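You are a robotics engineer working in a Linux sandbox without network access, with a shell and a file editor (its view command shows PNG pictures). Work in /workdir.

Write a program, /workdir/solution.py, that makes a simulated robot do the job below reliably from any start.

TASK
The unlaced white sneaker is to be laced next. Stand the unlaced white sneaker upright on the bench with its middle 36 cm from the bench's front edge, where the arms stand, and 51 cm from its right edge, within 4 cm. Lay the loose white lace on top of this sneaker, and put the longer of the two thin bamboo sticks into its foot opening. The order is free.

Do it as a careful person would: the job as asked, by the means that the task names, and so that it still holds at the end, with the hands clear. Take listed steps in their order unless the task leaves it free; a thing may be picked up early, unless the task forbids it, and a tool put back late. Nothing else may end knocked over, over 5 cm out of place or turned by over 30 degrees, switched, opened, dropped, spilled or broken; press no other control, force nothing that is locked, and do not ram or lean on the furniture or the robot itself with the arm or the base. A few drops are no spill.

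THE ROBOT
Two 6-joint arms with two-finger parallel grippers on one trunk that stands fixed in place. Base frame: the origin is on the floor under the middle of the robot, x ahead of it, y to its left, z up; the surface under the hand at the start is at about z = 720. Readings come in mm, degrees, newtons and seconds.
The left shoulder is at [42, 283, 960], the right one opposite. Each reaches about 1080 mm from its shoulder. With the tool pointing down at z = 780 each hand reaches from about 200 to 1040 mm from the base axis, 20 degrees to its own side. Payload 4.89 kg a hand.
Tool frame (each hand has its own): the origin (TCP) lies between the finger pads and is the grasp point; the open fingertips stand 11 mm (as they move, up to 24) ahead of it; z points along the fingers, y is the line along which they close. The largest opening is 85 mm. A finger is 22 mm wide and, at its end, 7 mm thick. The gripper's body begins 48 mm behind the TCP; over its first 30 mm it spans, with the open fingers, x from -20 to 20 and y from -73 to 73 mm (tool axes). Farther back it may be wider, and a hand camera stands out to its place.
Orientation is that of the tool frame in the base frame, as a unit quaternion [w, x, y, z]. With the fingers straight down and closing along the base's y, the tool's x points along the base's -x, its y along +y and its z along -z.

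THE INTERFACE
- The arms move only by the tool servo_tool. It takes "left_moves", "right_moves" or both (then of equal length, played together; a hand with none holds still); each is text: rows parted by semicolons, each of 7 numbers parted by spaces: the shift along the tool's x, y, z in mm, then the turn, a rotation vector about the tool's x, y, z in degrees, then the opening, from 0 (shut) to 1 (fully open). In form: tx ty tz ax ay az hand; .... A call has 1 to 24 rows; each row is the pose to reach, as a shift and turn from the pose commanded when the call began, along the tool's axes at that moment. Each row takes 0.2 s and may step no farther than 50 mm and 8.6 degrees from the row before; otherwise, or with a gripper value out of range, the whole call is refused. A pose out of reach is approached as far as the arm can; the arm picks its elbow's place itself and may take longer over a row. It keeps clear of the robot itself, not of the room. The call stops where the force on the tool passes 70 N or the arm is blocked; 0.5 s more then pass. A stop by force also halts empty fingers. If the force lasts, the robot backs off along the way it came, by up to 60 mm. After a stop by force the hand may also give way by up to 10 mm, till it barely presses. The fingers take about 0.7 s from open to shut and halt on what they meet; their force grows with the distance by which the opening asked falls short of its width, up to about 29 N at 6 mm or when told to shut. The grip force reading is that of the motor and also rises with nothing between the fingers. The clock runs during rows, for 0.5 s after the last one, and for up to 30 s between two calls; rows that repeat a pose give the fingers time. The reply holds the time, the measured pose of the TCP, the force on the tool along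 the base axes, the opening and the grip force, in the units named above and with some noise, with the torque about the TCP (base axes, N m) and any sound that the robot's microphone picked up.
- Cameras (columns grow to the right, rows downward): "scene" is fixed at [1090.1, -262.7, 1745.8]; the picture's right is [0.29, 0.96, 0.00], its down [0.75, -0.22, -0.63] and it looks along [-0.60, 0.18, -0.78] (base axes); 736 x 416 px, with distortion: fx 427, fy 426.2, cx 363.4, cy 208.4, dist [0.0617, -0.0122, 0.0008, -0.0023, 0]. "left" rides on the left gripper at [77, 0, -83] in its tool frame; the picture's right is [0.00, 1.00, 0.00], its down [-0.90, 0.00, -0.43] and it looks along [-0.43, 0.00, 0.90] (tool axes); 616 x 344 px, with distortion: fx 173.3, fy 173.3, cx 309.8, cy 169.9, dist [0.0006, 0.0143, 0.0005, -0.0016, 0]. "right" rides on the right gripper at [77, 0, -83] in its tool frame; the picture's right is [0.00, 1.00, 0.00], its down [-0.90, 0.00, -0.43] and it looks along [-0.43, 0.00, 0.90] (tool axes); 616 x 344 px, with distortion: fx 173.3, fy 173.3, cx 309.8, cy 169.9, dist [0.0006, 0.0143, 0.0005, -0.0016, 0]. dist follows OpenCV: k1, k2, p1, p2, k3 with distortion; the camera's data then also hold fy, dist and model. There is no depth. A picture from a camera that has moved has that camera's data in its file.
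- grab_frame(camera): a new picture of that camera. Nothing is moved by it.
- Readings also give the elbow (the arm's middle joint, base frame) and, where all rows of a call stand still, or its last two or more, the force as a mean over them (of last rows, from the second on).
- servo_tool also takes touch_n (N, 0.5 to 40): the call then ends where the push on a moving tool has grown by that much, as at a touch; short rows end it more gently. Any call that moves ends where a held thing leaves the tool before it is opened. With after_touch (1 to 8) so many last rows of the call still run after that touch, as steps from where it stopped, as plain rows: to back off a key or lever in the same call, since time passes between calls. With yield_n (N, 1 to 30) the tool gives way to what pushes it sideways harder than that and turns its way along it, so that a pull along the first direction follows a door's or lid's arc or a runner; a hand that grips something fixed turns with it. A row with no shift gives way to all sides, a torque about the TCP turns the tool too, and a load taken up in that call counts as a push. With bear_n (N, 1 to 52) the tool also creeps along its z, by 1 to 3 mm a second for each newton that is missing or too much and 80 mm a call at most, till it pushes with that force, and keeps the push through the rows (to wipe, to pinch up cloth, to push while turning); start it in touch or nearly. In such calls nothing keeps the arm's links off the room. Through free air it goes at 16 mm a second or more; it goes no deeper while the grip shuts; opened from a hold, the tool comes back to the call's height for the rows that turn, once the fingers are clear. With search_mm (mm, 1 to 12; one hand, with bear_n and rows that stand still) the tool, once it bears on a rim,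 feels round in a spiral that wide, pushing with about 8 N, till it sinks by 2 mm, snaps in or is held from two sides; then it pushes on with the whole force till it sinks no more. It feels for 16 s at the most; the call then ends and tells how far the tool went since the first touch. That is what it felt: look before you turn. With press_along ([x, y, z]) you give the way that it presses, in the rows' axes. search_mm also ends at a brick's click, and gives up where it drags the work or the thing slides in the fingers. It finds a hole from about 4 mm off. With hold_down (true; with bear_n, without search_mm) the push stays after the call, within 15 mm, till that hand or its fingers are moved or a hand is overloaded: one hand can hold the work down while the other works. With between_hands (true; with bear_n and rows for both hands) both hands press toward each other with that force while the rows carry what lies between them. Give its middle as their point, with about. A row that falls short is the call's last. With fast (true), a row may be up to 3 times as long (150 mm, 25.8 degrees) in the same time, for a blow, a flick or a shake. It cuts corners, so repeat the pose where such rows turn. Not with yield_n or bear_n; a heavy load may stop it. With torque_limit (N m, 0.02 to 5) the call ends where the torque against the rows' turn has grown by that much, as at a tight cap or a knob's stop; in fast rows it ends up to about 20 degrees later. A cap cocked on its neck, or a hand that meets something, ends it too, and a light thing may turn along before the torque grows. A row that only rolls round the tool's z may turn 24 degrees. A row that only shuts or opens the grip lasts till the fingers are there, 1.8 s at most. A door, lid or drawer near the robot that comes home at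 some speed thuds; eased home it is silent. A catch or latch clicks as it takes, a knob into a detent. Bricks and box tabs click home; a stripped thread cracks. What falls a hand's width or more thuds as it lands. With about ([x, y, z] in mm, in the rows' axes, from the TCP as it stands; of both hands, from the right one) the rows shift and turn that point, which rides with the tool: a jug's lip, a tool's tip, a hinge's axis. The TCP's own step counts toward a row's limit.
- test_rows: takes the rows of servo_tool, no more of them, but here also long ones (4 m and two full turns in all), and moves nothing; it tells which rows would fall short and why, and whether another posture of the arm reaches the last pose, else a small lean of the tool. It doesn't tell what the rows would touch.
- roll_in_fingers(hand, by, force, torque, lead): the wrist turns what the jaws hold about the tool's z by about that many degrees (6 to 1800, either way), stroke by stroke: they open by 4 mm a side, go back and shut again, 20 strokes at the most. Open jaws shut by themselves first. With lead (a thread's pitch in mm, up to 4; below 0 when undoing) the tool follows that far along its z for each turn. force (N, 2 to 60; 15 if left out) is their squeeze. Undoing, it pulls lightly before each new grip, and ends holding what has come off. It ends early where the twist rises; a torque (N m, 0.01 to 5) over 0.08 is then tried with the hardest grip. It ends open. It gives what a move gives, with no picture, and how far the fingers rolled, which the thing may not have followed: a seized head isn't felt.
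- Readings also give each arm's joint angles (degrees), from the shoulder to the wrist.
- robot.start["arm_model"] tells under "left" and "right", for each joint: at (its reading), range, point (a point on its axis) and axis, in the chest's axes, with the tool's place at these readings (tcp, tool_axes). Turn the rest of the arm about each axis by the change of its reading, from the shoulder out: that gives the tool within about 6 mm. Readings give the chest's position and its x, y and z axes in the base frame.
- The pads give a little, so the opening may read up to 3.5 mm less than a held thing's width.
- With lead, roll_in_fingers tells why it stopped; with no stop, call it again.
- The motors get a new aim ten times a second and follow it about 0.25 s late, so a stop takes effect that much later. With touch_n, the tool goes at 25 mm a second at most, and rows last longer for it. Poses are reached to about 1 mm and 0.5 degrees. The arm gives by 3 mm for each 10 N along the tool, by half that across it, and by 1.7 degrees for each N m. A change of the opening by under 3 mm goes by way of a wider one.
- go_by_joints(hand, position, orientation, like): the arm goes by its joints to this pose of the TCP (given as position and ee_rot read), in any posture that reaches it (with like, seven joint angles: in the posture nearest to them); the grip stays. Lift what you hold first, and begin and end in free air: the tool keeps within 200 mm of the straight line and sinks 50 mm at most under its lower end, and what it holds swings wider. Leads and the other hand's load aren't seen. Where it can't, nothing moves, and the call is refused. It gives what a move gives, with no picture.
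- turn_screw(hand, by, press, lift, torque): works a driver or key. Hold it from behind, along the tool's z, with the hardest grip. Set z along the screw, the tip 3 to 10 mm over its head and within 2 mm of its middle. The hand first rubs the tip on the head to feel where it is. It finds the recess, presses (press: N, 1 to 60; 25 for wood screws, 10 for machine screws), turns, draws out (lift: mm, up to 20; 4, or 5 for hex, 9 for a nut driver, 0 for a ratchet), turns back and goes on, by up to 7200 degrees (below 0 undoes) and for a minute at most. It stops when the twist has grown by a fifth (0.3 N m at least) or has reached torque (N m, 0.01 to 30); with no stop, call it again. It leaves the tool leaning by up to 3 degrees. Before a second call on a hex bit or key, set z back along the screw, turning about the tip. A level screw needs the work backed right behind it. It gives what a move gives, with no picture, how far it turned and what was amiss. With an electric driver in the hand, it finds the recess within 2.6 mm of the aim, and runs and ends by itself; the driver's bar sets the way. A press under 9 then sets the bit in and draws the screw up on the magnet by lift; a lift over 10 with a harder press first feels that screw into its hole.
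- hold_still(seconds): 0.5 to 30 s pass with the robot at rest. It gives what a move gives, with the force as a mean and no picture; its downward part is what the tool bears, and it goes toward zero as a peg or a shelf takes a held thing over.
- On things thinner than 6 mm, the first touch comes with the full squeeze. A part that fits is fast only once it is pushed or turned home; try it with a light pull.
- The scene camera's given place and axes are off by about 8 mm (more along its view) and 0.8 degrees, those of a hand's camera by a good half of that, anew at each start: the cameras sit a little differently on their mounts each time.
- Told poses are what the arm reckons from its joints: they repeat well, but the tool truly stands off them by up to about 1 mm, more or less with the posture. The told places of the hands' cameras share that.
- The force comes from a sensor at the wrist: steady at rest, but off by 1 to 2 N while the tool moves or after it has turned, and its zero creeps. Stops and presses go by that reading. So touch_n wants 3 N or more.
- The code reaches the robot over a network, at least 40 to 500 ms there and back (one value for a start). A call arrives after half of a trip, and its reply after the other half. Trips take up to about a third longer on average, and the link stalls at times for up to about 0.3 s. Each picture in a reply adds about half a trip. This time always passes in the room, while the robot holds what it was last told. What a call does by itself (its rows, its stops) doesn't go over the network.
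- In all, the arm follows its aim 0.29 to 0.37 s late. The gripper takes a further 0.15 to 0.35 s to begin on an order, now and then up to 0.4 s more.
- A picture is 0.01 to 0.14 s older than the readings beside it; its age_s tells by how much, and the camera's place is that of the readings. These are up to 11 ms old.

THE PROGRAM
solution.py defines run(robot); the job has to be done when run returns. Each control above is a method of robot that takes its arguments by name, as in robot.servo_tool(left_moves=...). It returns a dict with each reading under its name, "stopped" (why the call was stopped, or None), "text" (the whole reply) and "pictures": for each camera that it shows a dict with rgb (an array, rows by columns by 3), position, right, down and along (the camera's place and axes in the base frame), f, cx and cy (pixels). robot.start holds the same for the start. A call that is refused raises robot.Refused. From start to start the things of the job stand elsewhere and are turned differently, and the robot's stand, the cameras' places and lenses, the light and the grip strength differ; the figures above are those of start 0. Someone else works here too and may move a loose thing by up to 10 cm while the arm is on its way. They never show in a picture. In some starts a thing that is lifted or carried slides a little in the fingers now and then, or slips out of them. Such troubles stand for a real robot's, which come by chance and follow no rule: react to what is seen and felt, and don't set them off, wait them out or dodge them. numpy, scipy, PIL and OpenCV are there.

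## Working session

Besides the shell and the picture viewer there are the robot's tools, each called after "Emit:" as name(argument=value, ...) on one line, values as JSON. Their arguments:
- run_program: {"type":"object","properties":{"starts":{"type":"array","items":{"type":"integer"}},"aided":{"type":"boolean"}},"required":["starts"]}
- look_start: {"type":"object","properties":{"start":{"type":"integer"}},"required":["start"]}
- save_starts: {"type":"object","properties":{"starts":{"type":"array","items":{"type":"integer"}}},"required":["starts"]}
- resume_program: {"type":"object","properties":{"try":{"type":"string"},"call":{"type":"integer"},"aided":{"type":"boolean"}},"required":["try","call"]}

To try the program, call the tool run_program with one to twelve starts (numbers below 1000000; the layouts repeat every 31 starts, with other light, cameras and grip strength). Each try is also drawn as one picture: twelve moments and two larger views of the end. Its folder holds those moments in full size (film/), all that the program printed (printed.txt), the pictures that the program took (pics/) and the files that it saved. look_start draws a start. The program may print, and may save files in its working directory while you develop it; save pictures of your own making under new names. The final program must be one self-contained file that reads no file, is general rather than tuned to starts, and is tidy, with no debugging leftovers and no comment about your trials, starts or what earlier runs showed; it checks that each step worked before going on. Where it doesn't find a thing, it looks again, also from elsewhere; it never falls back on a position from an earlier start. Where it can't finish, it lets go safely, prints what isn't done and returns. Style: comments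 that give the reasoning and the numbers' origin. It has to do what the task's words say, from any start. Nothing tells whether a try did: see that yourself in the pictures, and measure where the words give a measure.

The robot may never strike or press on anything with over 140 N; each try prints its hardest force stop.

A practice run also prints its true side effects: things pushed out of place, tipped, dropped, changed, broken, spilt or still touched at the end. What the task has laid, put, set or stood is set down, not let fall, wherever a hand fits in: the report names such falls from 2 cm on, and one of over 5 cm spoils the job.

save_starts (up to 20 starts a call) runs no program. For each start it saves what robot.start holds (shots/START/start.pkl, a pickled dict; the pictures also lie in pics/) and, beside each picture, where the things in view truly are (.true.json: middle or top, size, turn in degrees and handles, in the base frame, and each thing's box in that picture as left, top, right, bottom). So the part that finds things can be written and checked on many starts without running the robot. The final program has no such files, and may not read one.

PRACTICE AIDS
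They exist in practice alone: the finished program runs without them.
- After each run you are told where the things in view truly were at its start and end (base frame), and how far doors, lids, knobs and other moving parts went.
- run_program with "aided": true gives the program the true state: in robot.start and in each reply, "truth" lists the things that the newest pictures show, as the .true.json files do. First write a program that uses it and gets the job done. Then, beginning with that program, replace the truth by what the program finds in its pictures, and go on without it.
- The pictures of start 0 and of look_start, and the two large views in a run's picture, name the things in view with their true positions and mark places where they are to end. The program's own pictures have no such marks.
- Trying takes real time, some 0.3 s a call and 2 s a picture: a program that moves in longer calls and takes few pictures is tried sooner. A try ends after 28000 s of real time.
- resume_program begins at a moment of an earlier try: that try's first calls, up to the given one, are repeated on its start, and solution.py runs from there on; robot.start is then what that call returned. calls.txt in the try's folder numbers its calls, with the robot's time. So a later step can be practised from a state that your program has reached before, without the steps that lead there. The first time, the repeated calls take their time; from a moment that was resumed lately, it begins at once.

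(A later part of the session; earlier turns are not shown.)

View /tmp/m0.png

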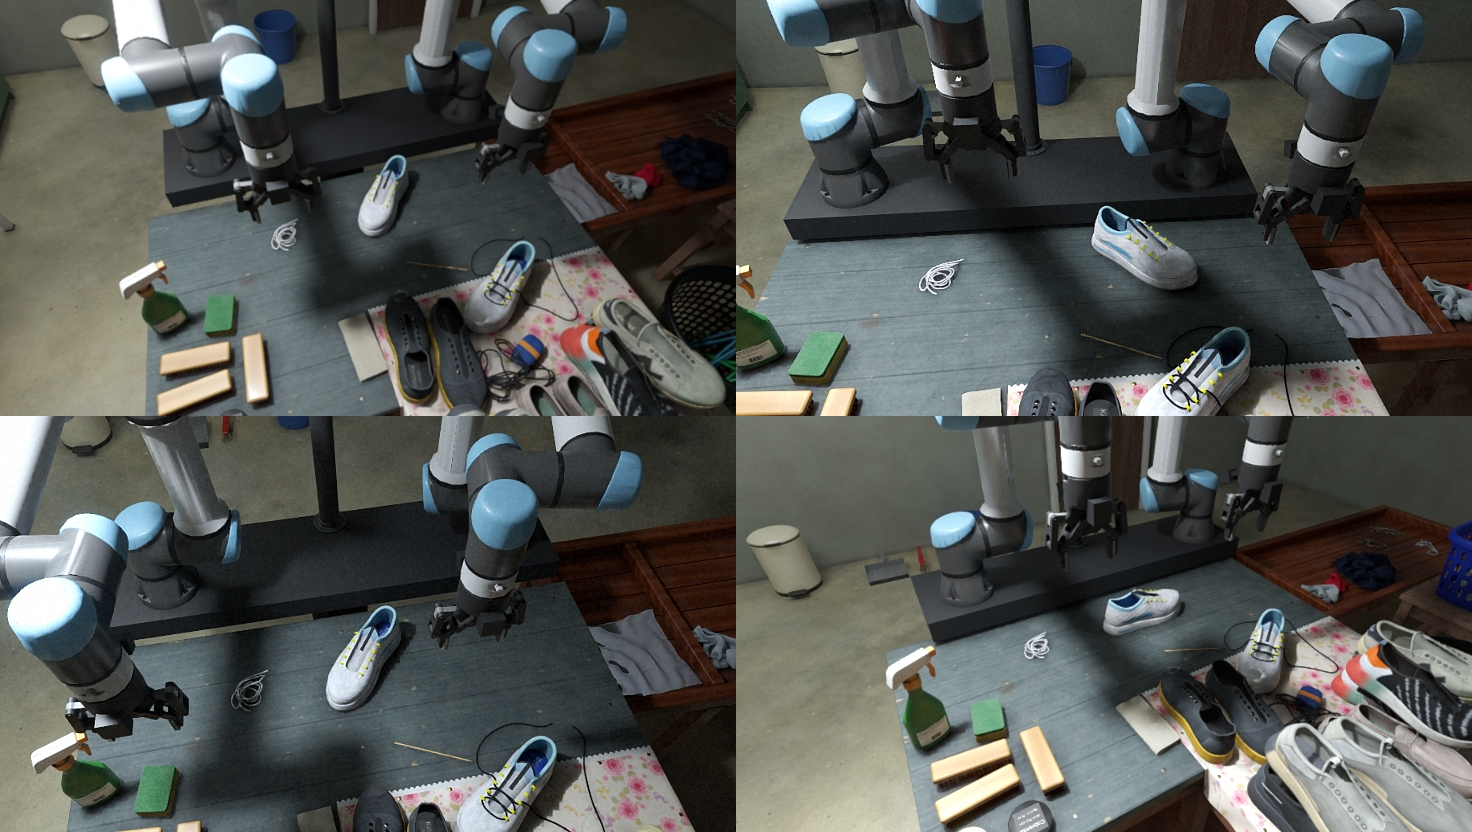

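View /tmp/m1.png

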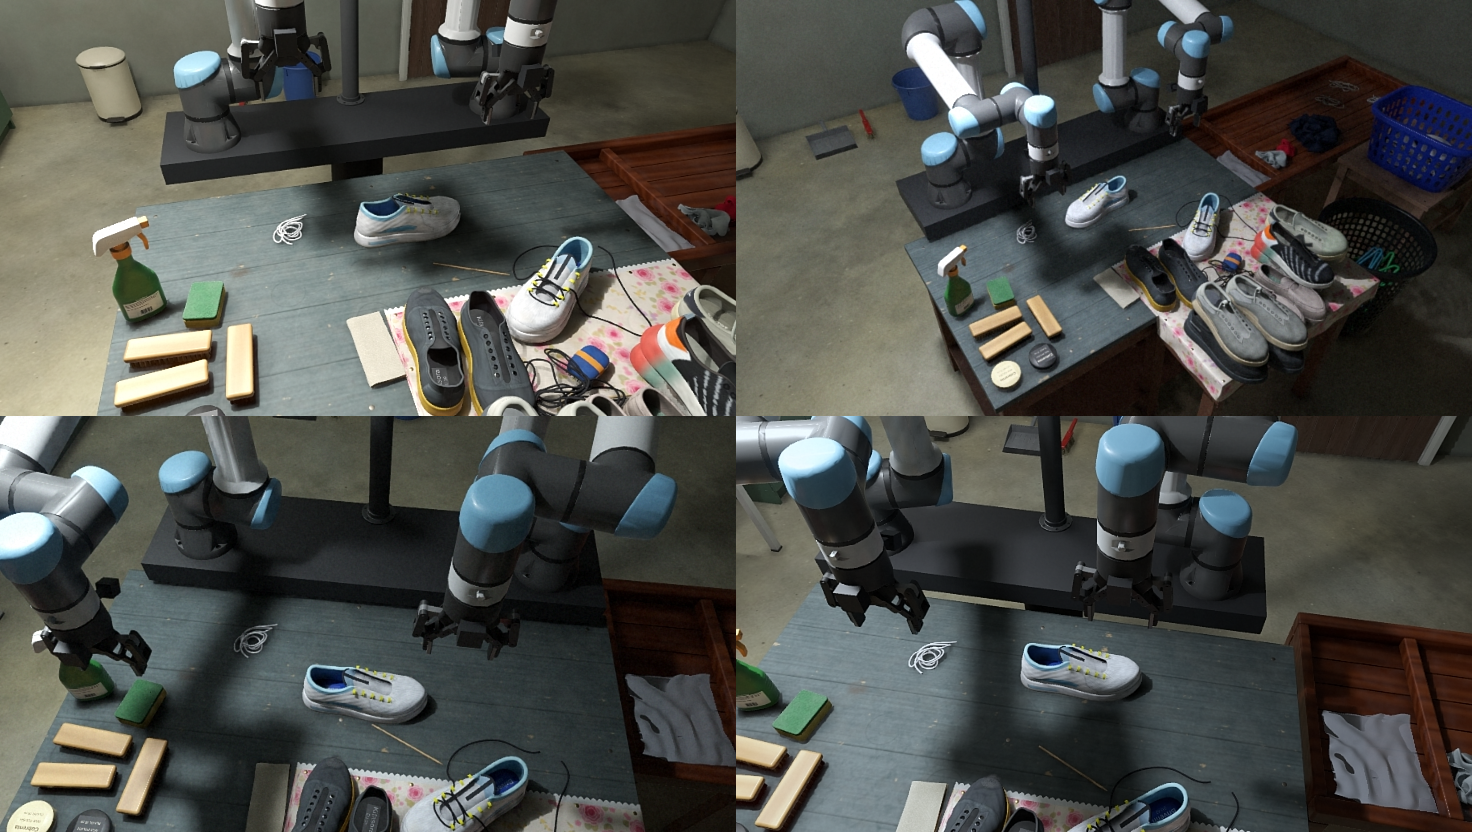

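View /tmp/m2.png

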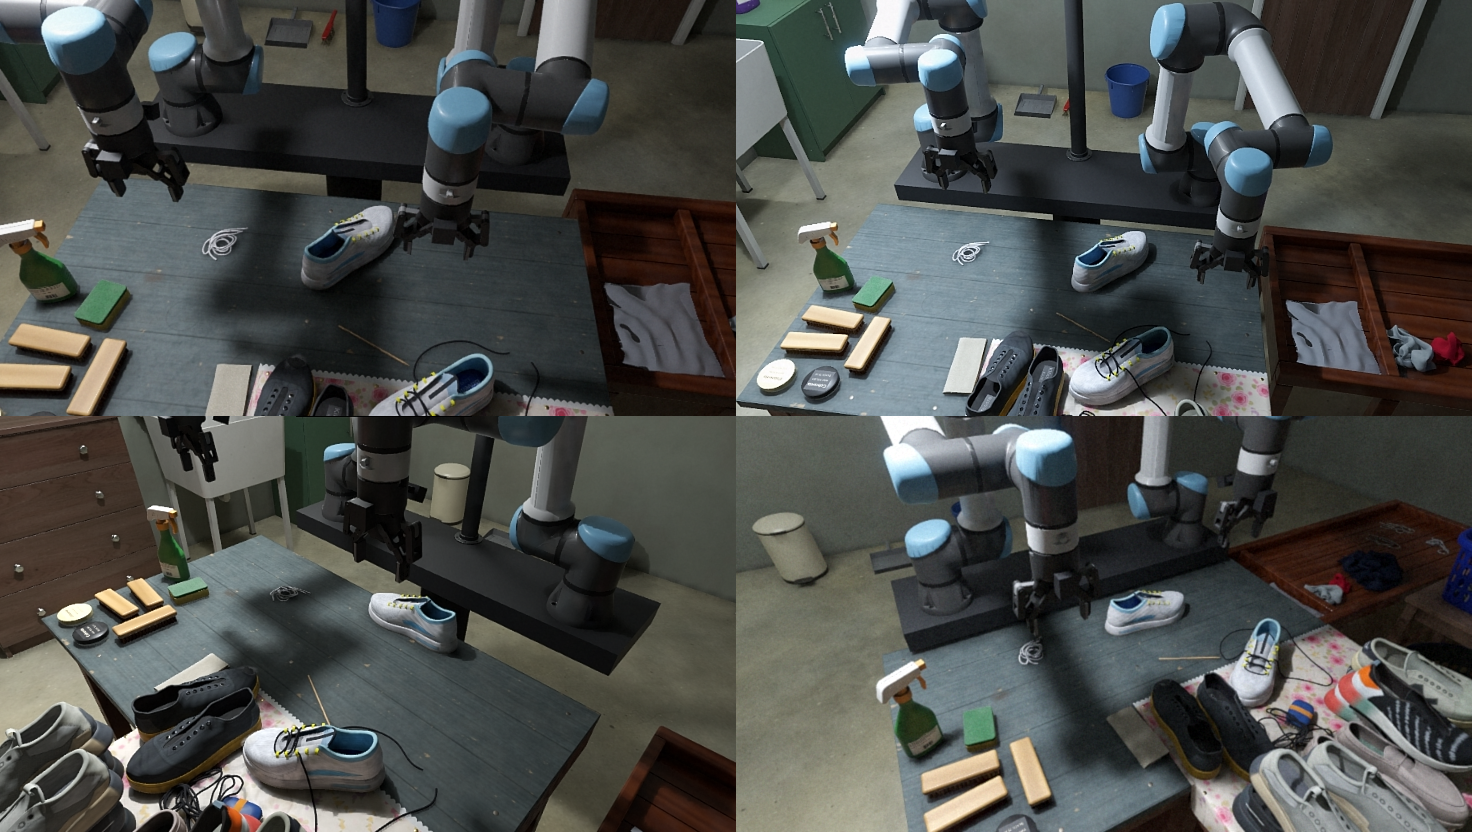

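View /tmp/m4.png

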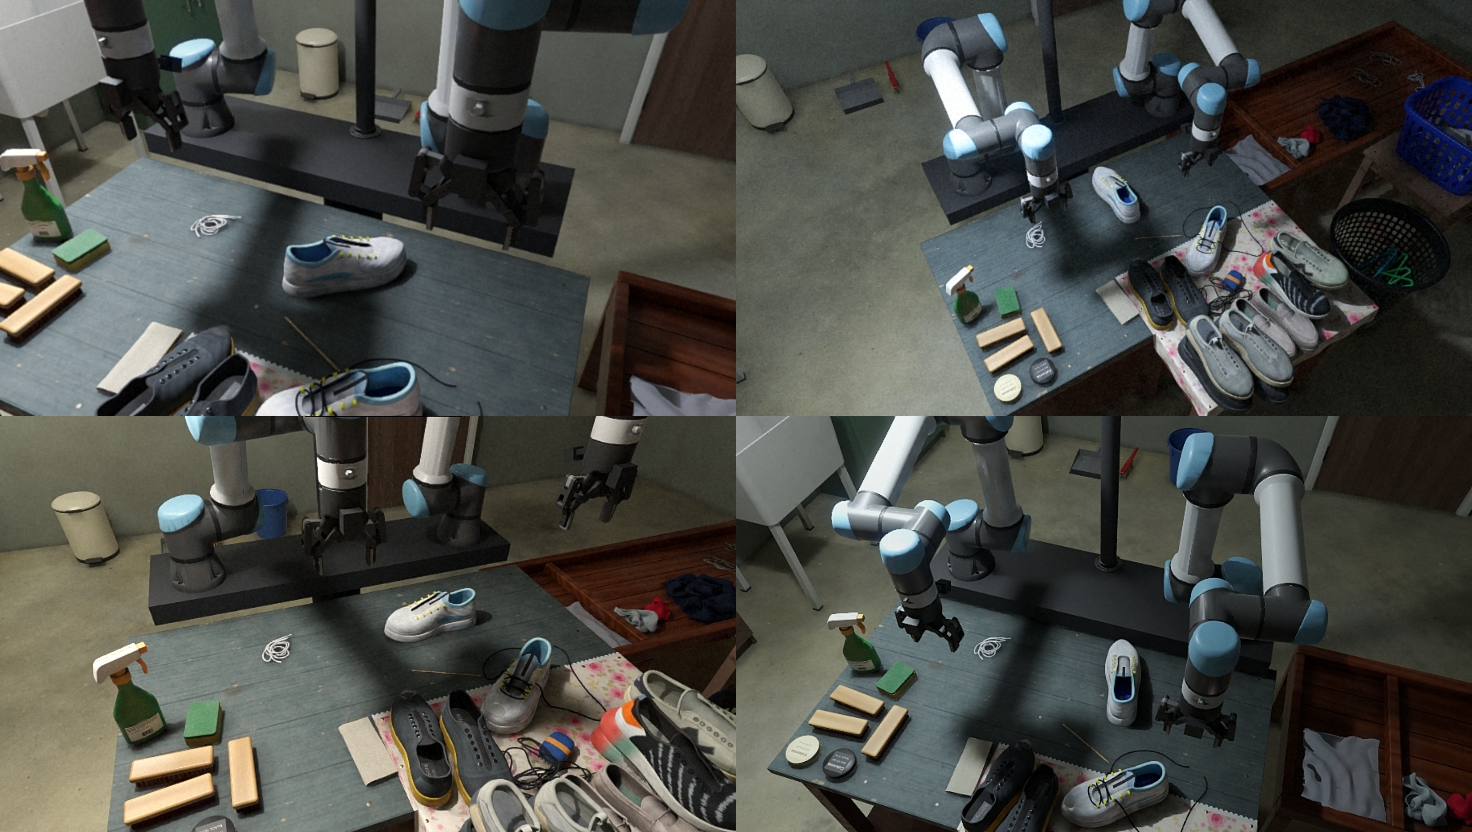

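```bash
cd /workdir; cat > /tmp/a.py <<'E'
import pickle,json,numpy as np,cv2
from PIL import Image
A={}
for s in range(20):
    T={}
    for c in ['scene','left','right']:
        for t in json.load(open(f'shots/{s}/pics/000_{c}.true.json'))['things']: T[t['name']]=t
    o=np.array(T['workbench']['top'])-[535,-20,720]
    for n,t in T.items():
        A.setdefault(n,[]).append((np.array(t.get('centre',t.get('top')))-o,t.get('size'),t.get('yaw')))
    d=pickle.load(open(f'shots/{s}/start.pkl','rb'))
    print(s,[(c,p['rgb'].shape,p['f'],p['dist'].tolist(),p['model']) for c,p in d['pictures'].items()], d['left_ee_rot'],d['right_ee_rot'])
for n,v in A.items(): print(n,len(v),v[0],np.std([a[0] for a in v],0).round(1))
E
python3 /tmp/a.py
python3 -c "
from PIL import Image
a=Image.open('/workdir/shots/10/pics/000_scene.png').crop((0,150,460,416)); a.resize((a.width*3,a.height*3),Image.LANCZOS).save('/tmp/z.png')
import numpy as np
ims=[np.array(Image.open(f'/workdir/shots/{s}/pics/000_{c}.png').convert('RGB').resize((616,344))) for s in (0,2,6) for c in ('right','left')]
Image.fromarray(np.vstack([np.hstack(ims[i:i+2]) for i in (0,2,4)])).save('/tmp/h.png')
"
```

```text
0 [('scene', (416, 736, 3), 427.0, [0.0617, -0.0122, 0.0008, -0.0023, 0.0], 'radial'), ('right', (344, 616, 3), 173.3, [0.0006, 0.0143, 0.0005, -0.0016, 0.0], 'radial'), ('left', (344, 616, 3), 173.3, [0.0006, 0.0143, 0.0005, -0.0016, 0.0], 'radial')] [0.0, 0.0, 1.0, 0.0] [0.001, 0.0, 1.0, 0.0]
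1 [('scene', (416, 736, 3), 550.4, [0.0617, -0.0122, 0.0008, -0.0023, 0.0], 'radial'), ('right', (344, 616, 3), 173.3, [0.0006, 0.0143, 0.0005, -0.0016, 0.0], 'radial'), ('left', (344, 616, 3), 173.3, [0.0006, 0.0143, 0.0005, -0.0016, 0.0], 'radial')] [0.0, 0.0, 1.0, 0.0] [0.0, 0.0, 1.0, 0.0]
2 [('scene', (416, 736, 3), 550.4, [0.0617, -0.0122, 0.0008, -0.0023, 0.0], 'radial'), ('right', (344, 616, 3), 173.3, [0.0006, 0.0143, 0.0005, -0.0016, 0.0], 'radial'), ('left', (344, 616, 3), 173.3, [0.0006, 0.0143, 0.0005, -0.0016, 0.0], 'radial')] [0.0, 0.0, 1.0, 0.0] [0.0, 0.0, 1.0, 0.0]
3 [('scene', (416, 736, 3), 415.8, [0.0617, -0.0122, 0.0008, -0.0023, 0.0], 'radial'), ('right', (344, 616, 3), 173.3, [0.0006, 0.0143, 0.0005, -0.0016, 0.0], 'radial'), ('left', (344, 616, 3), 173.3, [0.0006, 0.0143, 0.0005, -0.0016, 0.0], 'radial')] [0.0, 0.0, 1.0, 0.0] [-0.001, 0.0, 1.0, 0.0]
4 [('scene', (416, 736, 3), 498.1, [0.0617, -0.0122, 0.0008, -0.0023, 0.0], 'radial'), ('right', (344, 616, 3), 173.3, [0.0006, 0.0143, 0.0005, -0.0016, 0.0], 'radial'), ('left', (344, 616, 3), 173.3, [0.0006, 0.0143, 0.0005, -0.0016, 0.0], 'radial')] [0.0, 0.0, 1.0, 0.0] [0.0, 0.0, 1.0, 0.0]
5 [('scene', (416, 736, 3), 550.4, [0.0617, -0.0122, 0.0008, -0.0023, 0.0], 'radial'), ('right', (344, 616, 3), 173.3, [0.0006, 0.0143, 0.0005, -0.0016, 0.0], 'radial'), ('left', (344, 616, 3), 173.3, [0.0006, 0.0143, 0.0005, -0.0016, 0.0], 'radial')] [0.001, 0.0, 1.0, 0.0] [0.0, 0.0, 1.0, 0.0]
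6 [('scene', (416, 736, 3), 550.4, [0.0617, -0.0122, 0.0008, -0.0023, 0.0], 'radial'), ('right', (344, 616, 3), 173.3, [0.0006, 0.0143, 0.0005, -0.0016, 0.0], 'radial'), ('left', (344, 616, 3), 173.3, [0.0006, 0.0143, 0.0005, -0.0016, 0.0], 'radial')] [0.0, 0.0, 1.0, 0.0] [0.001, 0.0, 1.0, -0.002]
7 [('scene', (416, 736, 3), 550.4, [0.0617, -0.0122, 0.0008, -0.0023, 0.0], 'radial'), ('right', (344, 616, 3), 173.3, [0.0006, 0.0143, 0.0005, -0.0016, 0.0], 'radial'), ('left', (344, 616, 3), 173.3, [0.0006, 0.0143, 0.0005, -0.0016, 0.0], 'radial')] [-0.003, 0.001, 1.0, 0.0] [0.001, 0.001, 1.0, 0.001]
8 [('scene', (416, 736, 3), 550.4, [0.0617, -0.0122, 0.0008, -0.0023, 0.0], 'radial'), ('right', (344, 616, 3), 173.3, [0.0006, 0.0143, 0.0005, -0.0016, 0.0], 'radial'), ('left', (344, 616, 3), 173.3, [0.0006, 0.0143, 0.0005, -0.0016, 0.0], 'radial')] [0.0, 0.0, 1.0, 0.0] [0.0, 0.0, 1.0, 0.0]
9 [('scene', (416, 736, 3), 550.4, [0.0617, -0.0122, 0.0008, -0.0023, 0.0], 'radial'), ('right', (344, 616, 3), 173.3, [0.0006, 0.0143, 0.0005, -0.0016, 0.0], 'radial'), ('left', (344, 616, 3), 173.3, [0.0006, 0.0143, 0.0005, -0.0016, 0.0], 'radial')] [0.0, 0.0, 1.0, 0.0] [0.0, 0.0, 1.0, 0.0]
10 [('scene', (416, 736, 3), 466.3, [0.0617, -0.0122, 0.0008, -0.0023, 0.0], 'radial'), ('right', (344, 616, 3), 173.3, [0.0006, 0.0143, 0.0005, -0.0016, 0.0], 'radial'), ('left', (344, 616, 3), 173.3, [0.0006, 0.0143, 0.0005, -0.0016, 0.0], 'radial')] [0.0, 0.0, 1.0, 0.0] [0.0, 0.0, 1.0, 0.0]
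11 [('scene', (416, 736, 3), 415.2, [0.0617, -0.0122, 0.0008, -0.0023, 0.0], 'radial'), ('right', (344, 616, 3), 173.3, [0.0006, 0.0143, 0.0005, -0.0016, 0.0], 'radial'), ('left', (344, 616, 3), 173.3, [0.0006, 0.0143, 0.0005, -0.0016, 0.0], 'radial')] [0.0, 0.001, 1.0, 0.0] [0.0, 0.0, 1.0, 0.0]
12 [('scene', (416, 736, 3), 367.8, [0.0617, -0.0122, 0.0008, -0.0023, 0.0], 'radial'), ('right', (344, 616, 3), 173.3, [0.0006, 0.0143, 0.0005, -0.0016, 0.0], 'radial'), ('left', (344, 616, 3), 173.3, [0.0006, 0.0143, 0.0005, -0.0016, 0.0], 'radial')] [0.0, 0.0, 1.0, 0.0] [0.0, 0.0, 1.0, 0.0]
13 [('scene', (416, 736, 3), 370.8, [0.0617, -0.0122, 0.0008, -0.0023, 0.0], 'radial'), ('right', (344, 616, 3), 173.3, [0.0006, 0.0143, 0.0005, -0.0016, 0.0], 'radial'), ('left', (344, 616, 3), 173.3, [0.0006, 0.0143, 0.0005, -0.0016, 0.0], 'radial')] [0.0, 0.0, 1.0, 0.0] [0.0, 0.001, 1.0, 0.001]
14 [('scene', (416, 736, 3), 550.4, [0.0617, -0.0122, 0.0008, -0.0023, 0.0], 'radial'), ('right', (344, 616, 3), 173.3, [0.0006, 0.0143, 0.0005, -0.0016, 0.0], 'radial'), ('left', (344, 616, 3), 173.3, [0.0006, 0.0143, 0.0005, -0.0016, 0.0], 'radial')] [0.0, 0.0, 1.0, 0.0] [0.0, 0.0, 1.0, 0.001]
15 [('scene', (416, 736, 3), 530.3, [0.0617, -0.0122, 0.0008, -0.0023, 0.0], 'radial'), ('right', (344, 616, 3), 173.3, [0.0006, 0.0143, 0.0005, -0.0016, 0.0], 'radial'), ('left', (344, 616, 3), 173.3, [0.0006, 0.0143, 0.0005, -0.0016, 0.0], 'radial')] [0.0, 0.0, 1.0, 0.0] [0.0, 0.0, 1.0, 0.0]
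16 [('scene', (416, 736, 3), 550.4, [0.0617, -0.0122, 0.0008, -0.0023, 0.0], 'radial'), ('right', (344, 616, 3), 173.3, [0.0006, 0.0143, 0.0005, -0.0016, 0.0], 'radial'), ('left', (344, 616, 3), 173.3, [0.0006, 0.0143, 0.0005, -0.0016, 0.0], 'radial')] [0.0, 0.0, 1.0, 0.0] [0.0, 0.001, 1.0, 0.001]
17 [('scene', (416, 736, 3), 550.4, [0.0617, -0.0122, 0.0008, -0.0023, 0.0], 'radial'), ('right', (344, 616, 3), 173.3, [0.0006, 0.0143, 0.0005, -0.0016, 0.0], 'radial'), ('left', (344, 616, 3), 173.3, [0.0006, 0.0143, 0.0005, -0.0016, 0.0], 'radial')] [-0.001, -0.001, 1.0, 0.0] [0.0, 0.001, 1.0, 0.0]
18 [('scene', (416, 736, 3), 456.1, [0.0617, -0.0122, 0.0008, -0.0023, 0.0], 'radial'), ('right', (344, 616, 3), 173.3, [0.0006, 0.0143, 0.0005, -0.0016, 0.0], 'radial'), ('left', (344, 616, 3), 173.3, [0.0006, 0.0143, 0.0005, -0.0016, 0.0], 'radial')] [-0.001, 0.001, 1.0, -0.001] [0.0, 0.0, 1.0, 0.0]
19 [('scene', (416, 736, 3), 550.4, [0.0617, -0.0122, 0.0008, -0.0023, 0.0], 'radial'), ('right', (344, 616, 3), 173.3, [0.0006, 0.0143, 0.0005, -0.0016, 0.0], 'radial'), ('left', (344, 616, 3), 173.3, [0.0006, 0.0143, 0.0005, -0.0016, 0.0], 'radial')] [0.0, 0.0, 1.0, 0.0] [-0.001, 0.0, 1.0, 0.0]
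unlaced white sneaker 20 (array([317.,  56., 773.]), [275.0, 107.0, 107.0], -42.0) [53.3 58.2  0. ]
workbench 20 (array([535., -20., 720.]), [1160.0, 200.0], -90.0) [0. 0. 0.]
white lace 20 (array([ 351., -257.,  727.]), None, None) [0.  0.2 0. ]
bamboo lacing stick 20 (array([570., 125., 722.]), [170.0, 4.0, 4.0], 65.0) [0. 0. 0.]
white sneaker 20 (array([691., 245., 773.]), [275.0, 107.0, 107.0], -54.0) [0.2 0.  0. ]
striped lace 20 (array([679., 297., 750.]), None, None) [0.2 0.  0. ]
shoe cleaner spray trigger 17 (array([ 509., -531.,  900.]), None, None) [0.4 0.  0. ]
brown dusting brush 15 (array([ 705., -385.,  737.]), [150.0, 46.0, 34.0], -2.0) [0. 0. 0.]
cream polishing rag 13 (array([ 722., -133.,  726.]), None, None) [0.3 0.  0. ]
sponge 13 (array([ 550., -450.,  736.]), None, None) [0. 0. 0.]
blue palm brush 8 (array([849., 232., 735.]), [82.0, 50.0, 29.0], -65.0) [0. 0. 0.]
black canvas shoe 12 (array([818.,  60., 764.]), [256.0, 105.0, 88.0], -6.0) [26.5 39.8  0. ]
beige skate shoe 6 (array([930., 457., 777.]), [259.0, 109.0, 97.0], 13.0) [10. 16. 45.]
orange-heeled running shoe 3 (array([991., 338., 849.]), [261.0, 101.0, 103.0], 11.0) [17.2 16.  36.8]
shoe cleaner spray 8 (array([ 520., -560.,  832.]), [99.0, 52.0, 225.0], -70.0) [0. 0. 0.]
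pale buffing brush 5 (array([ 645., -510.,  737.]), [150.0, 46.0, 34.0], -95.0) [0. 0. 0.]
black polishing brush 4 (array([ 720., -515.,  737.]), [150.0, 46.0, 34.0], -86.0) [0. 0. 0.]
lid of the black polish 4 (array([ 815., -450.,  735.]), [78.0, 78.0, 14.0], -90.0) [0. 0. 0.]
black lace 4 (array([881., 161., 742.]), None, None) [2.6 6.5 5.2]
lid of the clear polish 1 (array([ 810., -560.,  735.]), [78.0, 78.0, 14.0], -90.0) [0. 0. 0.]
tin of clear polish 1 (array([ 810., -560.,  730.]), [74.0, 74.0, 20.0], -90.0) [0. 0. 0.]
tin of black polish 1 (array([ 815., -450.,  730.]), [74.0, 74.0, 20.0], -90.0) [0. 0. 0.]
```

View /tmp/z.png

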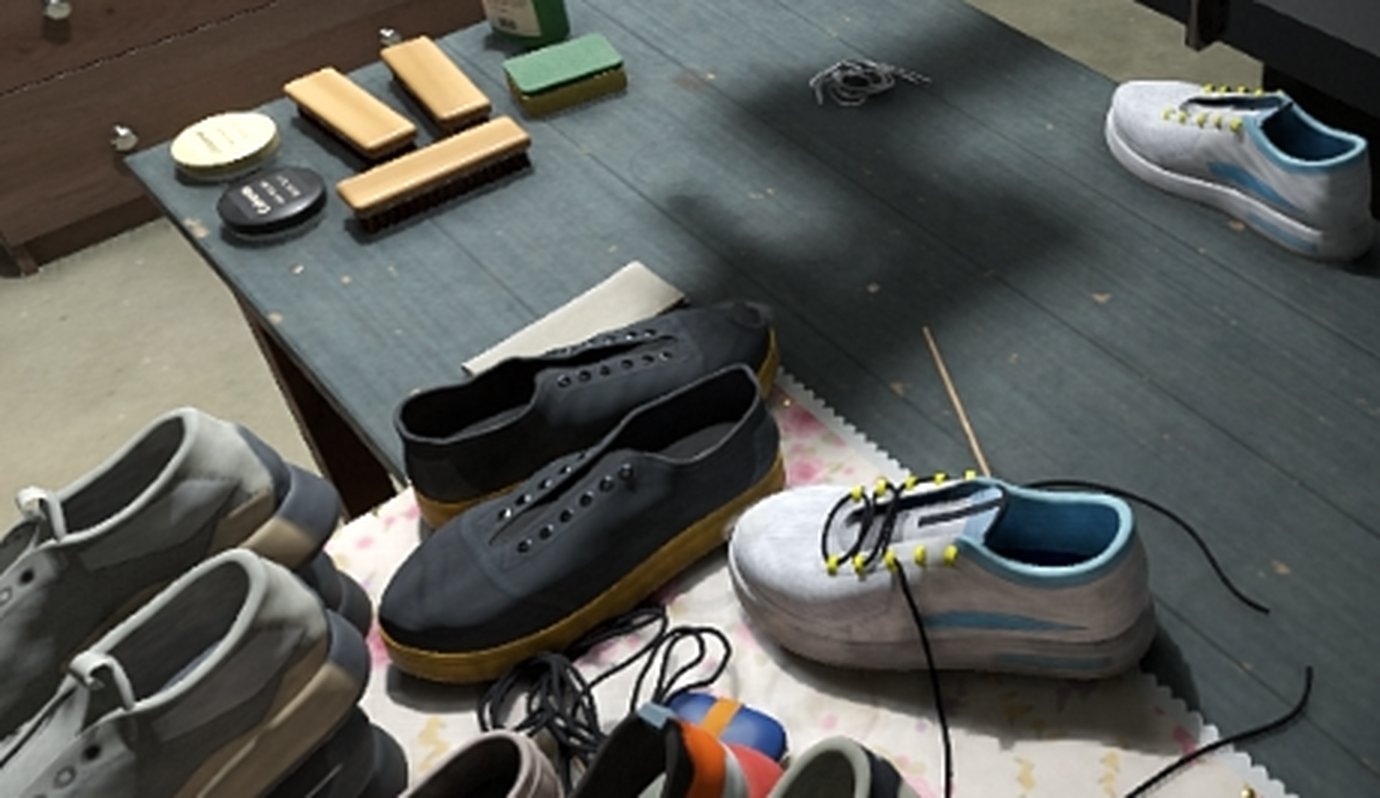

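View /tmp/h.png

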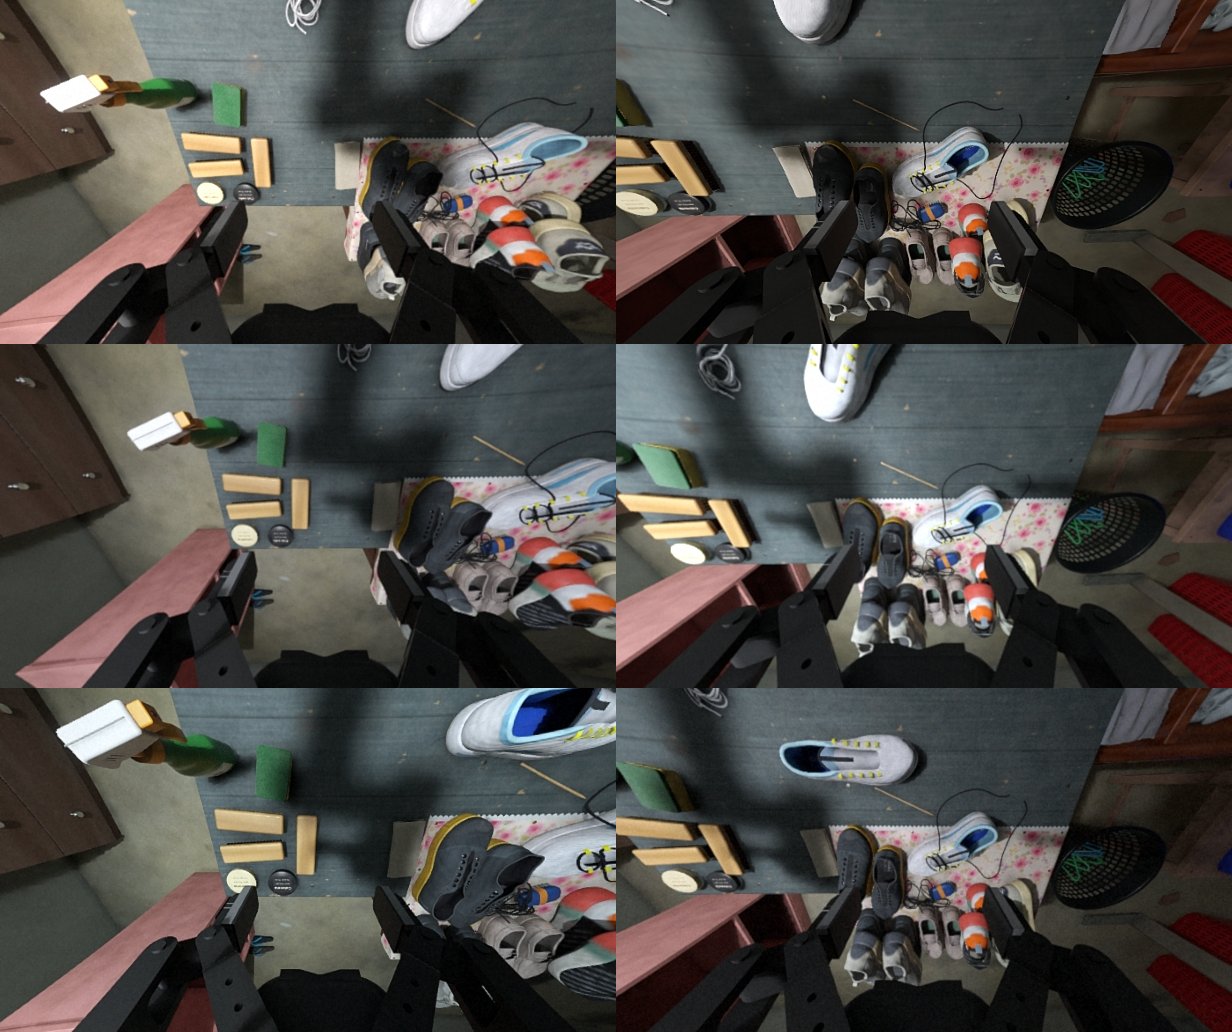

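```bash
mkdir -p /workdir/dev; cd /workdir; cat > dev/base.py <<'E'
import numpy as np, cv2, pickle
from scipy.spatial.transform import Rotation as Rot
DOWN=np.diag([-1.,1.,-1.])
def rz(a): return Rot.from_euler('z',a,degrees=True).as_matrix()
def ry(a): return Rot.from_euler('y',a,degrees=True).as_matrix()
def rx(a): return Rot.from_euler('x',a,degrees=True).as_matrix()
def tool(yaw,pitch=0,roll=0): return rz(yaw)@DOWN@ry(pitch)@rx(roll)
class Arm:
    def __init__(s,robot,side):
        s.r=robot;s.side=side;s.take(robot.start);s.opening=1.0 if s.width>80 else 0.
    def take(s,rep):
        s.rep=rep;s.p=np.array(rep[s.side+'_position'],float)
        w,x,y,z=rep[s.side+'_ee_rot'];s.R=Rot.from_quat([x,y,z,w]).as_matrix()
        s.width=rep[s.side+'_gripper_width'];s.F=np.array(rep[s.side+'_ft_force']);s.T=np.array(rep[s.side+'_wrist_torque'])
        return rep
    def say(s,t=''):
        print(t,s.side,'t',s.rep['clock'],s.p,'w',s.width,'g',s.rep[s.side+'_grasp_force'],'F',s.F,'T',s.T,'stop',s.rep['stopped'],'q',s.rep[s.side+'_joint angles'])
    def go(s,p=None,R=None,opening=None,step=45,turn=8,hold=0,**kw):
        p=s.p if p is None else np.array(p,float);R=s.R if R is None else R
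        if opening is not None:s.opening=opening
        while True:
            d=s.R.T@(p-s.p);rv=Rot.from_matrix(s.R.T@R).as_rotvec(degrees=True)
            n=max(1,int(np.ceil(max(np.linalg.norm(d)/step,np.linalg.norm(rv)/turn))))
            fr=[min(1,(i+1)/n) for i in range(min(24,n+hold))]
            rows=';'.join(' '.join('%.3f'%v for v in [*(d*f),*(rv*f),s.opening]) for f in fr)
            rep=s.take(s.r.servo_tool(**{s.side+'_moves':rows},**kw))
            if rep['stopped'] or fr[-1]>=1: return rep
    def still(s,t=0.6): return s.take(s.r.hold_still(seconds=t))
    def pic(s,cam=None):
        cam=cam or s.side
        rep=s.r.grab_frame(camera=cam);s.last=rep
        return rep['pictures'][cam]
    def view(s,target,dist,yaw,pitch):
        R=tool(yaw,pitch);al=R@np.array([-0.15,0,0.99]);c=np.array(target)-al*dist
        s.go(c-R@np.array([77,0,-83.]),R,hold=2)
        return s.pic()
def truth(rep,name):
    tr=rep['truth']
    if isinstance(tr,dict): tr=tr['things']
    for t in tr:
        if t['name']==name:return t
E
cat dev/base.py > solution.py; cat >> solution.py <<'E'
def run(robot):
    L=Arm(robot,'left');R=Arm(robot,'right')
    print(robot.start['truth'])
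    S=np.array(truth(robot.start,'unlaced white sneaker')['centre'])
    La=np.array(truth(robot.start,'white lace')['centre'])
    P=[]
    for yaw,pitch,d in [(0,0,300),(0,0,170),(90,0,170),(60,-35,200)]:
        P.append(R.view(La,d,yaw,pitch));R.say()
    print(R.rep.keys(),R.rep['text'],R.rep['pictures'].keys()); print(R.last.keys(),R.last['text'])
    R.go([400,-450,1100],tool(0));R.say()
    for yaw,pitch,d in [(0,0,350),(0,0,230),(90,0,230),(-90,0,230),(-170,0,230),(-170,-35,250),(-135,-35,250),(-90,-35,270),(-90,-60,300),(-45,-35,270),(0,-25,250),(45,-25,250),(90,-25,250)]:
        P.append(L.view(S,d,yaw,pitch));L.say()
    pickle.dump(P,open('views.pkl','wb'))
E
```

```text
(no output)
```

Emit:
run_program(starts=[4], aided=true)

```text
start 4: the program ran to its end; ended at 51 s after 35 calls; force stops 0; side effects: none; picture: runs/002_start4/film.png
truly, at the start (base frame, mm): unlaced white sneaker middle [458.0, 27.0, 773.0], turned 93.0 degrees; workbench top [585.0, -20.0, 720.0], turned -90.0 degrees; white lace middle [401.0, -257.0, 727.0]; bamboo lacing stick middle [620.0, 125.0, 722.0], turned 65.0 degrees; white sneaker middle [741.0, 245.0, 773.0], turned -54.0 degrees; striped lace middle [729.0, 297.0, 750.0]; shoe cleaner spray trigger middle [559.0, -531.0, 900.0], turned to -0.0 degrees (shut 0.0, open 20.0)
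truly, at the end (base frame, mm): unlaced white sneaker middle [458.0, 27.0, 773.0], turned 93.0 degrees; workbench top [585.0, -20.0, 720.0], turned -90.0 degrees; white lace middle [401.0, -257.0, 727.0]; bamboo lacing stick middle [620.0, 125.0, 722.0], turned 65.0 degrees; shoe cleaner spray trigger middle [559.0, -531.0, 900.0], turned to -0.0 degrees (shut 0.0, open 20.0); shoe cleaner spray middle [570.0, -560.0, 832.0], turned -70.0 degrees; cream polishing rag middle [772.0, -133.0, 726.0], its own corners [[693.0, -107.0, 723.0], [695.0, -108.0, 729.0], [844.0, -97.0, 729.0], [842.0, -94.0, 723.0]], 55% lying open; black canvas shoe middle [807.0, -32.0, 764.0], turned 169.0 degrees; sponge middle [600.0, -450.0, 736.0]; white sneaker middle [741.0, 245.0, 773.0], turned -54.0 degrees; striped lace middle [729.0, 297.0, 750.0]
truly, parts that move: shoe cleaner spray trigger turns from 0 (shut) to 20 (open) degrees: -0 at the start, -0 to -0 on the way, -0 at the end
_force: [2.6, 4.0, 0.9]
right_mean force: [2.21, 3.97, 0.85]
right_wrist_torque: [-0.47, 0.42, 0.03]
right_gripper_width: 85.3
right_grasp_force: 0.0
right_joint angles: [-25.6, -10.7, 0.0, 159.3, 151.2, 56.1, -85.6]
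right_elbow: [-8.1, -378.9, 1377.9]
right joints allow a turn about the tool's z of: [260.0, -90.0]
chest position: [-0.2, -0.0, 959.9]
chest axes: [[1.0, 0.0, 0.0], [0.0, 1.0, 0.0], [0.0, 0.0, 1.0]] dict_keys([])
dict_keys(['stopped', 'text', 'taken', 'truth', 'pictures']) taken
 right t 13.4 [ 400.  -448.9 1101.2] w 85.3 g 0.0 F [-0.5  0.3  0. ] T [-0.03 -0.07 -0.01] stop None q [-27.9, -24.8, 0.0, 115.3, 90.6, 90.1, -27.8]
 left t 15.3 [ 482.4   27.3 1036.6] w 85.3 g 0.1 F [-0.2 -0.4 -0.7] T [ 0.07 -0.02  0.02] stop None q [29.5, 11.1, 0.0, 93.5, 104.5, 90.0, 29.5]
 left t 17.4 [500.6  26.7 917.5] w 85.3 g 0.0 F [ 0.  -1.1  0. ] T [0.14 0.   0.02] stop None q [28.6, 19.1, 0.0, 101.9, 121.0, 90.0, 28.6]
 left t 21.2 [457.6  69.6 918.1] w 85.3 g 0.0 F [ 0.6 -5.2 -1.2] T [0.72 0.06 0.04] stop None q [26.7, 11.6, 0.0, 111.9, 123.6, 89.9, 116.6]
 left t 27.0 [458.5 -15.7 917.7] w 85.3 g 0.2 F [-0.6  4.8  0.2] T [-0.68 -0.09 -0.02] stop None q [34.6, 19.2, 0.0, 101.7, 120.8, 90.3, -55.3]
 left t 30.6 [415.9  20.  917.3] w 85.3 g 0.0 F [-1.3  6.1  0.9] T [-0.84 -0.15 -0.03] stop None q [33.9, 12.4, 0.0, 111.0, 123.5, 90.0, -136.3]
 left t 33.1 [519.2  37.9 930. ] w 85.3 g 0.0 F [-3.2  5.8  0.1] T [-0.78 -0.32  0.47] stop None q [19.8, 32.8, 0.0, 77.7, 78.9, 73.1, -154.7]
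 left t 35.5 [502.3  71.  929.9] w 85.3 g 0.1 F [-3.1  4.3  0.4] T [-0.58 -0.32  0.37] stop None q [11.9, 20.3, 0.0, 99.4, 98.8, 61.4, -128.8]
 left t 38.1 [457.7 102.2 945.1] w 85.3 g 0.0 F [-2.5  3.6  0.6] T [-0.47 -0.22  0.14] stop None q [6.2, 1.6, 0.0, 128.1, 134.3, 54.9, -82.4]
 left t 40.4 [457.6 196.4 908.5] w 85.3 g 0.0 F [-3.5  2.4  0.7] T [-0.22 -0.19  0.35] stop None q [-17.6, 5.7, 0.0, 135.8, 113.9, 34.4, -122.1]
 left t 43.2 [404.7  81.  944.1] w 85.3 g 0.0 F [-1.2  1.   0.9] T [-0.1  -0.07 -0.05] stop None q [21.4, -3.2, 0.0, 142.2, 171.6, 76.7, -19.7]
 left t 45.8 [423.7  26.8 938.6] w 85.3 g 0.0 F [-0.1 -0.6  0.7] T [0.07 0.06 0.02] stop None q [40.1, 8.5, 0.0, 122.4, 150.7, 106.1, 37.0]
 left t 48.4 [434.1   3.6 939.3] w 85.3 g 0.1 F [ 0.7 -3.3  0.5] T [0.39 0.08 0.17] stop None q [44.8, 17.2, 0.0, 104.8, 122.1, 114.9, 89.7]
 left t 51.0 [458.4  -6.5 938.3] w 85.3 g 0.0 F [ 1.1 -5.4  0.2] T [0.7  0.1  0.07] stop None q [41.2, 26.9, 0.0, 85.9, 95.4, 108.1, 134.0]
```

```bash
cd /workdir; ls runs/002_start4 runs/002_start4/*/; cat runs/002_start4/printed.txt | cut -c1-400 | head -50; cat > dev/mont.py <<'E'
import sys,glob,numpy as np
from PIL import Image,ImageDraw
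def mont(files,out,cols=2,scale=1.0):
    ims=[(Image.open(f).convert('RGB') if isinstance(f,str) else Image.fromarray(f)) for f in files]
    w=int(max(i.width for i in ims)*scale);h=int(max(i.height for i in ims)*scale)
    rows=(len(ims)+cols-1)//cols
    M=Image.new('RGB',(w*cols,h*rows))
    for k,i in enumerate(ims):
        i=i.resize((int(i.width*scale),int(i.height*scale)),Image.LANCZOS)
        if isinstance(files[k],str): ImageDraw.Draw(i).text((3,3),'/'.join(files[k].split('/')[-3::2]),fill=(255,255,0))
        M.paste(i,((k%cols)*w,(k//cols)*h))
    M.save(out)
if __name__=='__main__':
    mont(sys.argv[4:],sys.argv[1],int(sys.argv[2]),float(sys.argv[3]))
E
f=(runs/002_start4/pics/*.png); echo ${f[@]}
```

```text
runs/002_start4:
calls.txt
film
film.png
pics
printed.txt
solution.py
views.pkl

runs/002_start4/film/:
00_0s.png
01_8s.png
02_13s.png
03_13s.png
04_21s.png
05_27s.png
06_33s.png
07_38s.png
08_43s.png
09_43s.png
10_48s.png
11_51s.png

runs/002_start4/pics/:
000_left.json
000_left.png
000_right.json
000_right.png
000_scene.json
000_scene.png
002_right.json
002_right.png
004_right.json
004_right.png
007_right.json
007_right.png
009_right.json
009_right.png
013_left.json
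013_left.png
015_left.json
015_left.png
018_left.json
018_left.png
021_left.json
021_left.png
023_left.json
023_left.png
026_left.json
026_left.png
028_left.json
028_left.png
031_left.json
031_left.png
033_left.json
033_left.png
036_left.json
036_left.png
038_left.json
038_left.png
041_left.json
041_left.png
043_left.json
043_left.png
[{'name': 'unlaced white sneaker', 'centre': [458.0, 27.0, 773.0], 'size': [275.0, 107.0, 107.0], 'yaw': 93.0, 'tilt': 0, 'foot_top_z': [720.0, 827.0]}, {'name': 'workbench', 'top': [585.0, -20.0, 720.0], 'size': [1160.0, 200.0], 'yaw': -90.0}, {'name': 'white lace', 'centre': [401.0, -257.0, 727.0], 'corners': [[451.0, -256.0, 723.0], [350.0, -210.0, 722.0], [366.0, -266.0, 722.0], [433.0, -293.0
 right t 2.1 [ 433.2 -257.3  941. ] w 85.3 g 0.0 F [-0.5 -0.1  0.5] T [ 0.01 -0.06  0.  ] stop None q [4.4, -7.2, 0.0, 127.6, 120.4, 90.0, 4.4]
 right t 4.1 [ 451.8 -256.6  812.4] w 85.3 g 0.0 F [-0.1  0.   0. ] T [ 0.02 -0.02  0.  ] stop None q [4.2, 10.9, 0.0, 134.5, 145.4, 90.0, 4.2]
 right t 7.9 [ 401.6 -205.6  812.8] w 85.3 g 0.0 F [3.7 2.6 2.4] T [-0.25  0.52 -0.16] stop None q [12.6, 8.4, 0.0, 138.0, 146.6, 89.9, -77.4]
 right t 10.6 [ 387.4 -278.8  846.6] w 85.3 g 0.0 F [2.6 4.  0.9] T [-0.47  0.42  0.03] stop None q [-25.6, -10.7, 0.0, 159.3, 151.2, 56.1, -85.6]
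dict_keys(['stopped', 'text', 'clock', 'left_position', 'left_ee_rot', 'left_ft_force', 'left_mean force', 'left_wrist_torque', 'left_gripper_width', 'left_grasp_force', 'left_joint angles', 'left_elbow', 'right_position', 'right_ee_rot', 'right_ft_force', 'right_mean force', 'right_wrist_torque', 'right_gripper_width', 'right_grasp_force', 'right_joint angles', 'right_elbow', "right joints allow 
left_position: [526.5, 192.0, 1052.4]
left_ee_rot: [0.0, 0.0, 1.0, 0.0]
left_ft_force: [-0.2, -0.1, 0.0]
left_mean force: [-0.22, -0.43, -0.22]
left_wrist_torque: [-0.01, -0.01, 0.03]
left_gripper_width: 85.3
left_grasp_force: 0.1
left_joint angles: [11.1, 2.7, 0.0, 100.5, 103.3, 90.0, 11.1]
left_elbow: [78.0, 409.1, 1385.1]
right_position: [387.4, -278.8, 846.6]
right_ee_rot: [0.253, -0.484, 0.825, 0.147]
right_ft_force: [2.6, 4.0, 0.9]
right_mean force: [2.21, 3.97, 0.85]
right_wrist_torque: [-0.47, 0.42, 0.03]
right_gripper_width: 85.3
right_grasp_force: 0.0
right_joint angles: [-25.6, -10.7, 0.0, 159.3, 151.2, 56.1, -85.6]
right_elbow: [-8.1, -378.9, 1377.9]
right joints allow a turn about the tool's z of: [260.0, -90.0]
chest position: [-0.2, -0.0, 959.9]
chest axes: [[1.0, 0.0, 0.0], [0.0, 1.0, 0.0], [0.0, 0.0, 1.0]] dict_keys([])
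dict_keys(['stopped', 'text', 'taken', 'truth', 'pictures']) taken
 right t 13.4 [ 400.  -448.9 1101.2] w 85.3 g 0.0 F [-0.5  0.3  0. ] T [-0.03 -0.07 -0.01] stop None q [-27.9, -24.8, 0.0, 115.3, 90.6, 90.1, -27.8]
 left t 15.3 [ 482.4   27.3 1036.6] w 85.3 g 0.1 F [-0.2 -0.4 -0.7] T [ 0.07 -0.02  0.02] stop None q [29.5, 11.1, 0.0, 93.5, 104.5, 90.0, 29.5]
 left t 17.4 [500.6  26.7 917.5] w 85.3 g 0.0 F [ 0.  -1.1  0. ] T [0.14 0.   0.02] stop None q [28.6, 19.1, 0.0, 101.9, 121.0, 90.0, 28.6]
 left t 21.2 [457.6  69.6 918.1] w 85.3 g 0.0 F [ 0.6 -5.2 -1.2] T [0.72 0.06 0.04] stop None q [26.7, 11.6, 0.0, 111.9, 123.6, 89.9, 116.6]
 left t 27.0 [458.5 -15.7 917.7] w 85.3 g 0.2 F [-0.6  4.8  0.2] T [-0.68 -0.09 -0.02] stop None q [34.6, 19.2, 0.0, 101.7, 120.8, 90.3, -55.3]
 left t 30.6 [415.9  20.  917.3] w 85.3 g 0.0 F [-1.3  6.1  0.9] T [-0.84 -0.15 -0.03] stop None q [33.9, 12.4, 0.0, 111.0, 123.5, 90.0, -136.3]
 left t 33.1 [519.2  37.9 930. ] w 85.3 g 0.0 F [-3.2  5.8  0.1] T [-0.78 -0.32  0.47] stop None q [19.8, 32.8, 0.0, 77.7, 78.9, 73.1, -154.7]
 left t 35.5 [502.3  71.  929.9] w 85.3 g 0.1 F [-3.1  4.3  0.4] T [-0.58 -0.32  0.37] stop None q [11.9, 20.3, 0.0, 99.4, 98.8, 61.4, -128.8]
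 left t 38.1 [457.7 102.2 945.1] w 85.3 g 0.0 F [-2.5  3.6  0.6] T [-0.47 -0.22  0.14] stop None q [6.2, 1.6, 0.0, 128.1, 134.3, 54.9, -82.4]
 left t 40.4 [457.6 196.4 908.5] w 85.3 g 0.0 F [-3.5  2.4  0.7] T [-0.22 -0.19  0.35] stop None q [-17.6, 5.7, 0.0, 135.8, 113.9, 34.4, -122.1]
 left t 43.2 [404.7  81.  944.1] w 85.3 g 0.0 F [-1.2  1.   0.9] T [-0.1  -0.07 -0.05] stop None q [21.4, -3.2, 0.0, 142.2, 171.6, 76.7, -19.7]
 left t 45.8 [423.7  26.8 938.6] w 85.3 g 0.0 F [-0.1 -0.6  0.7] T [0.07 0.06 0.02] stop None q [40.1, 8.5, 0.0, 122.4, 150.7, 106.1, 37.0]
 left t 48.4 [434.1   3.6 939.3] w 85.3 g 0.1 F [ 0.7 -3.3  0.5] T [0.39 0.08 0.17] stop None q [44.8, 17.2, 0.0, 104.8, 122.1, 114.9, 89.7]
 left t 51.0 [458.4  -6.5 938.3] w 85.3 g 0.0 F [ 1.1 -5.4  0.2] T [0.7  0.1  0.07] stop None q [41.2, 26.9, 0.0, 85.9, 95.4, 108.1, 134.0]
runs/002_start4/pics/000_left.png runs/002_start4/pics/000_right.png runs/002_start4/pics/000_scene.png runs/002_start4/pics/002_right.png runs/002_start4/pics/004_right.png runs/002_start4/pics/007_right.png runs/002_start4/pics/009_right.png runs/002_start4/pics/013_left.png runs/002_start4/pics/015_left.png runs/002_start4/pics/018_left.png runs/002_start4/pics/021_left.png runs/002_start4/pics/023_left.png runs/002_start4/pics/026_left.png runs/002_start4/pics/028_left.png runs/002_start4/pics/031_left.png runs/002_start4/pics/033_left.png runs/002_start4/pics/036_left.png runs/002_start4/pics/038_left.png runs/002_start4/pics/041_left.png runs/002_start4/pics/043_left.png
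```

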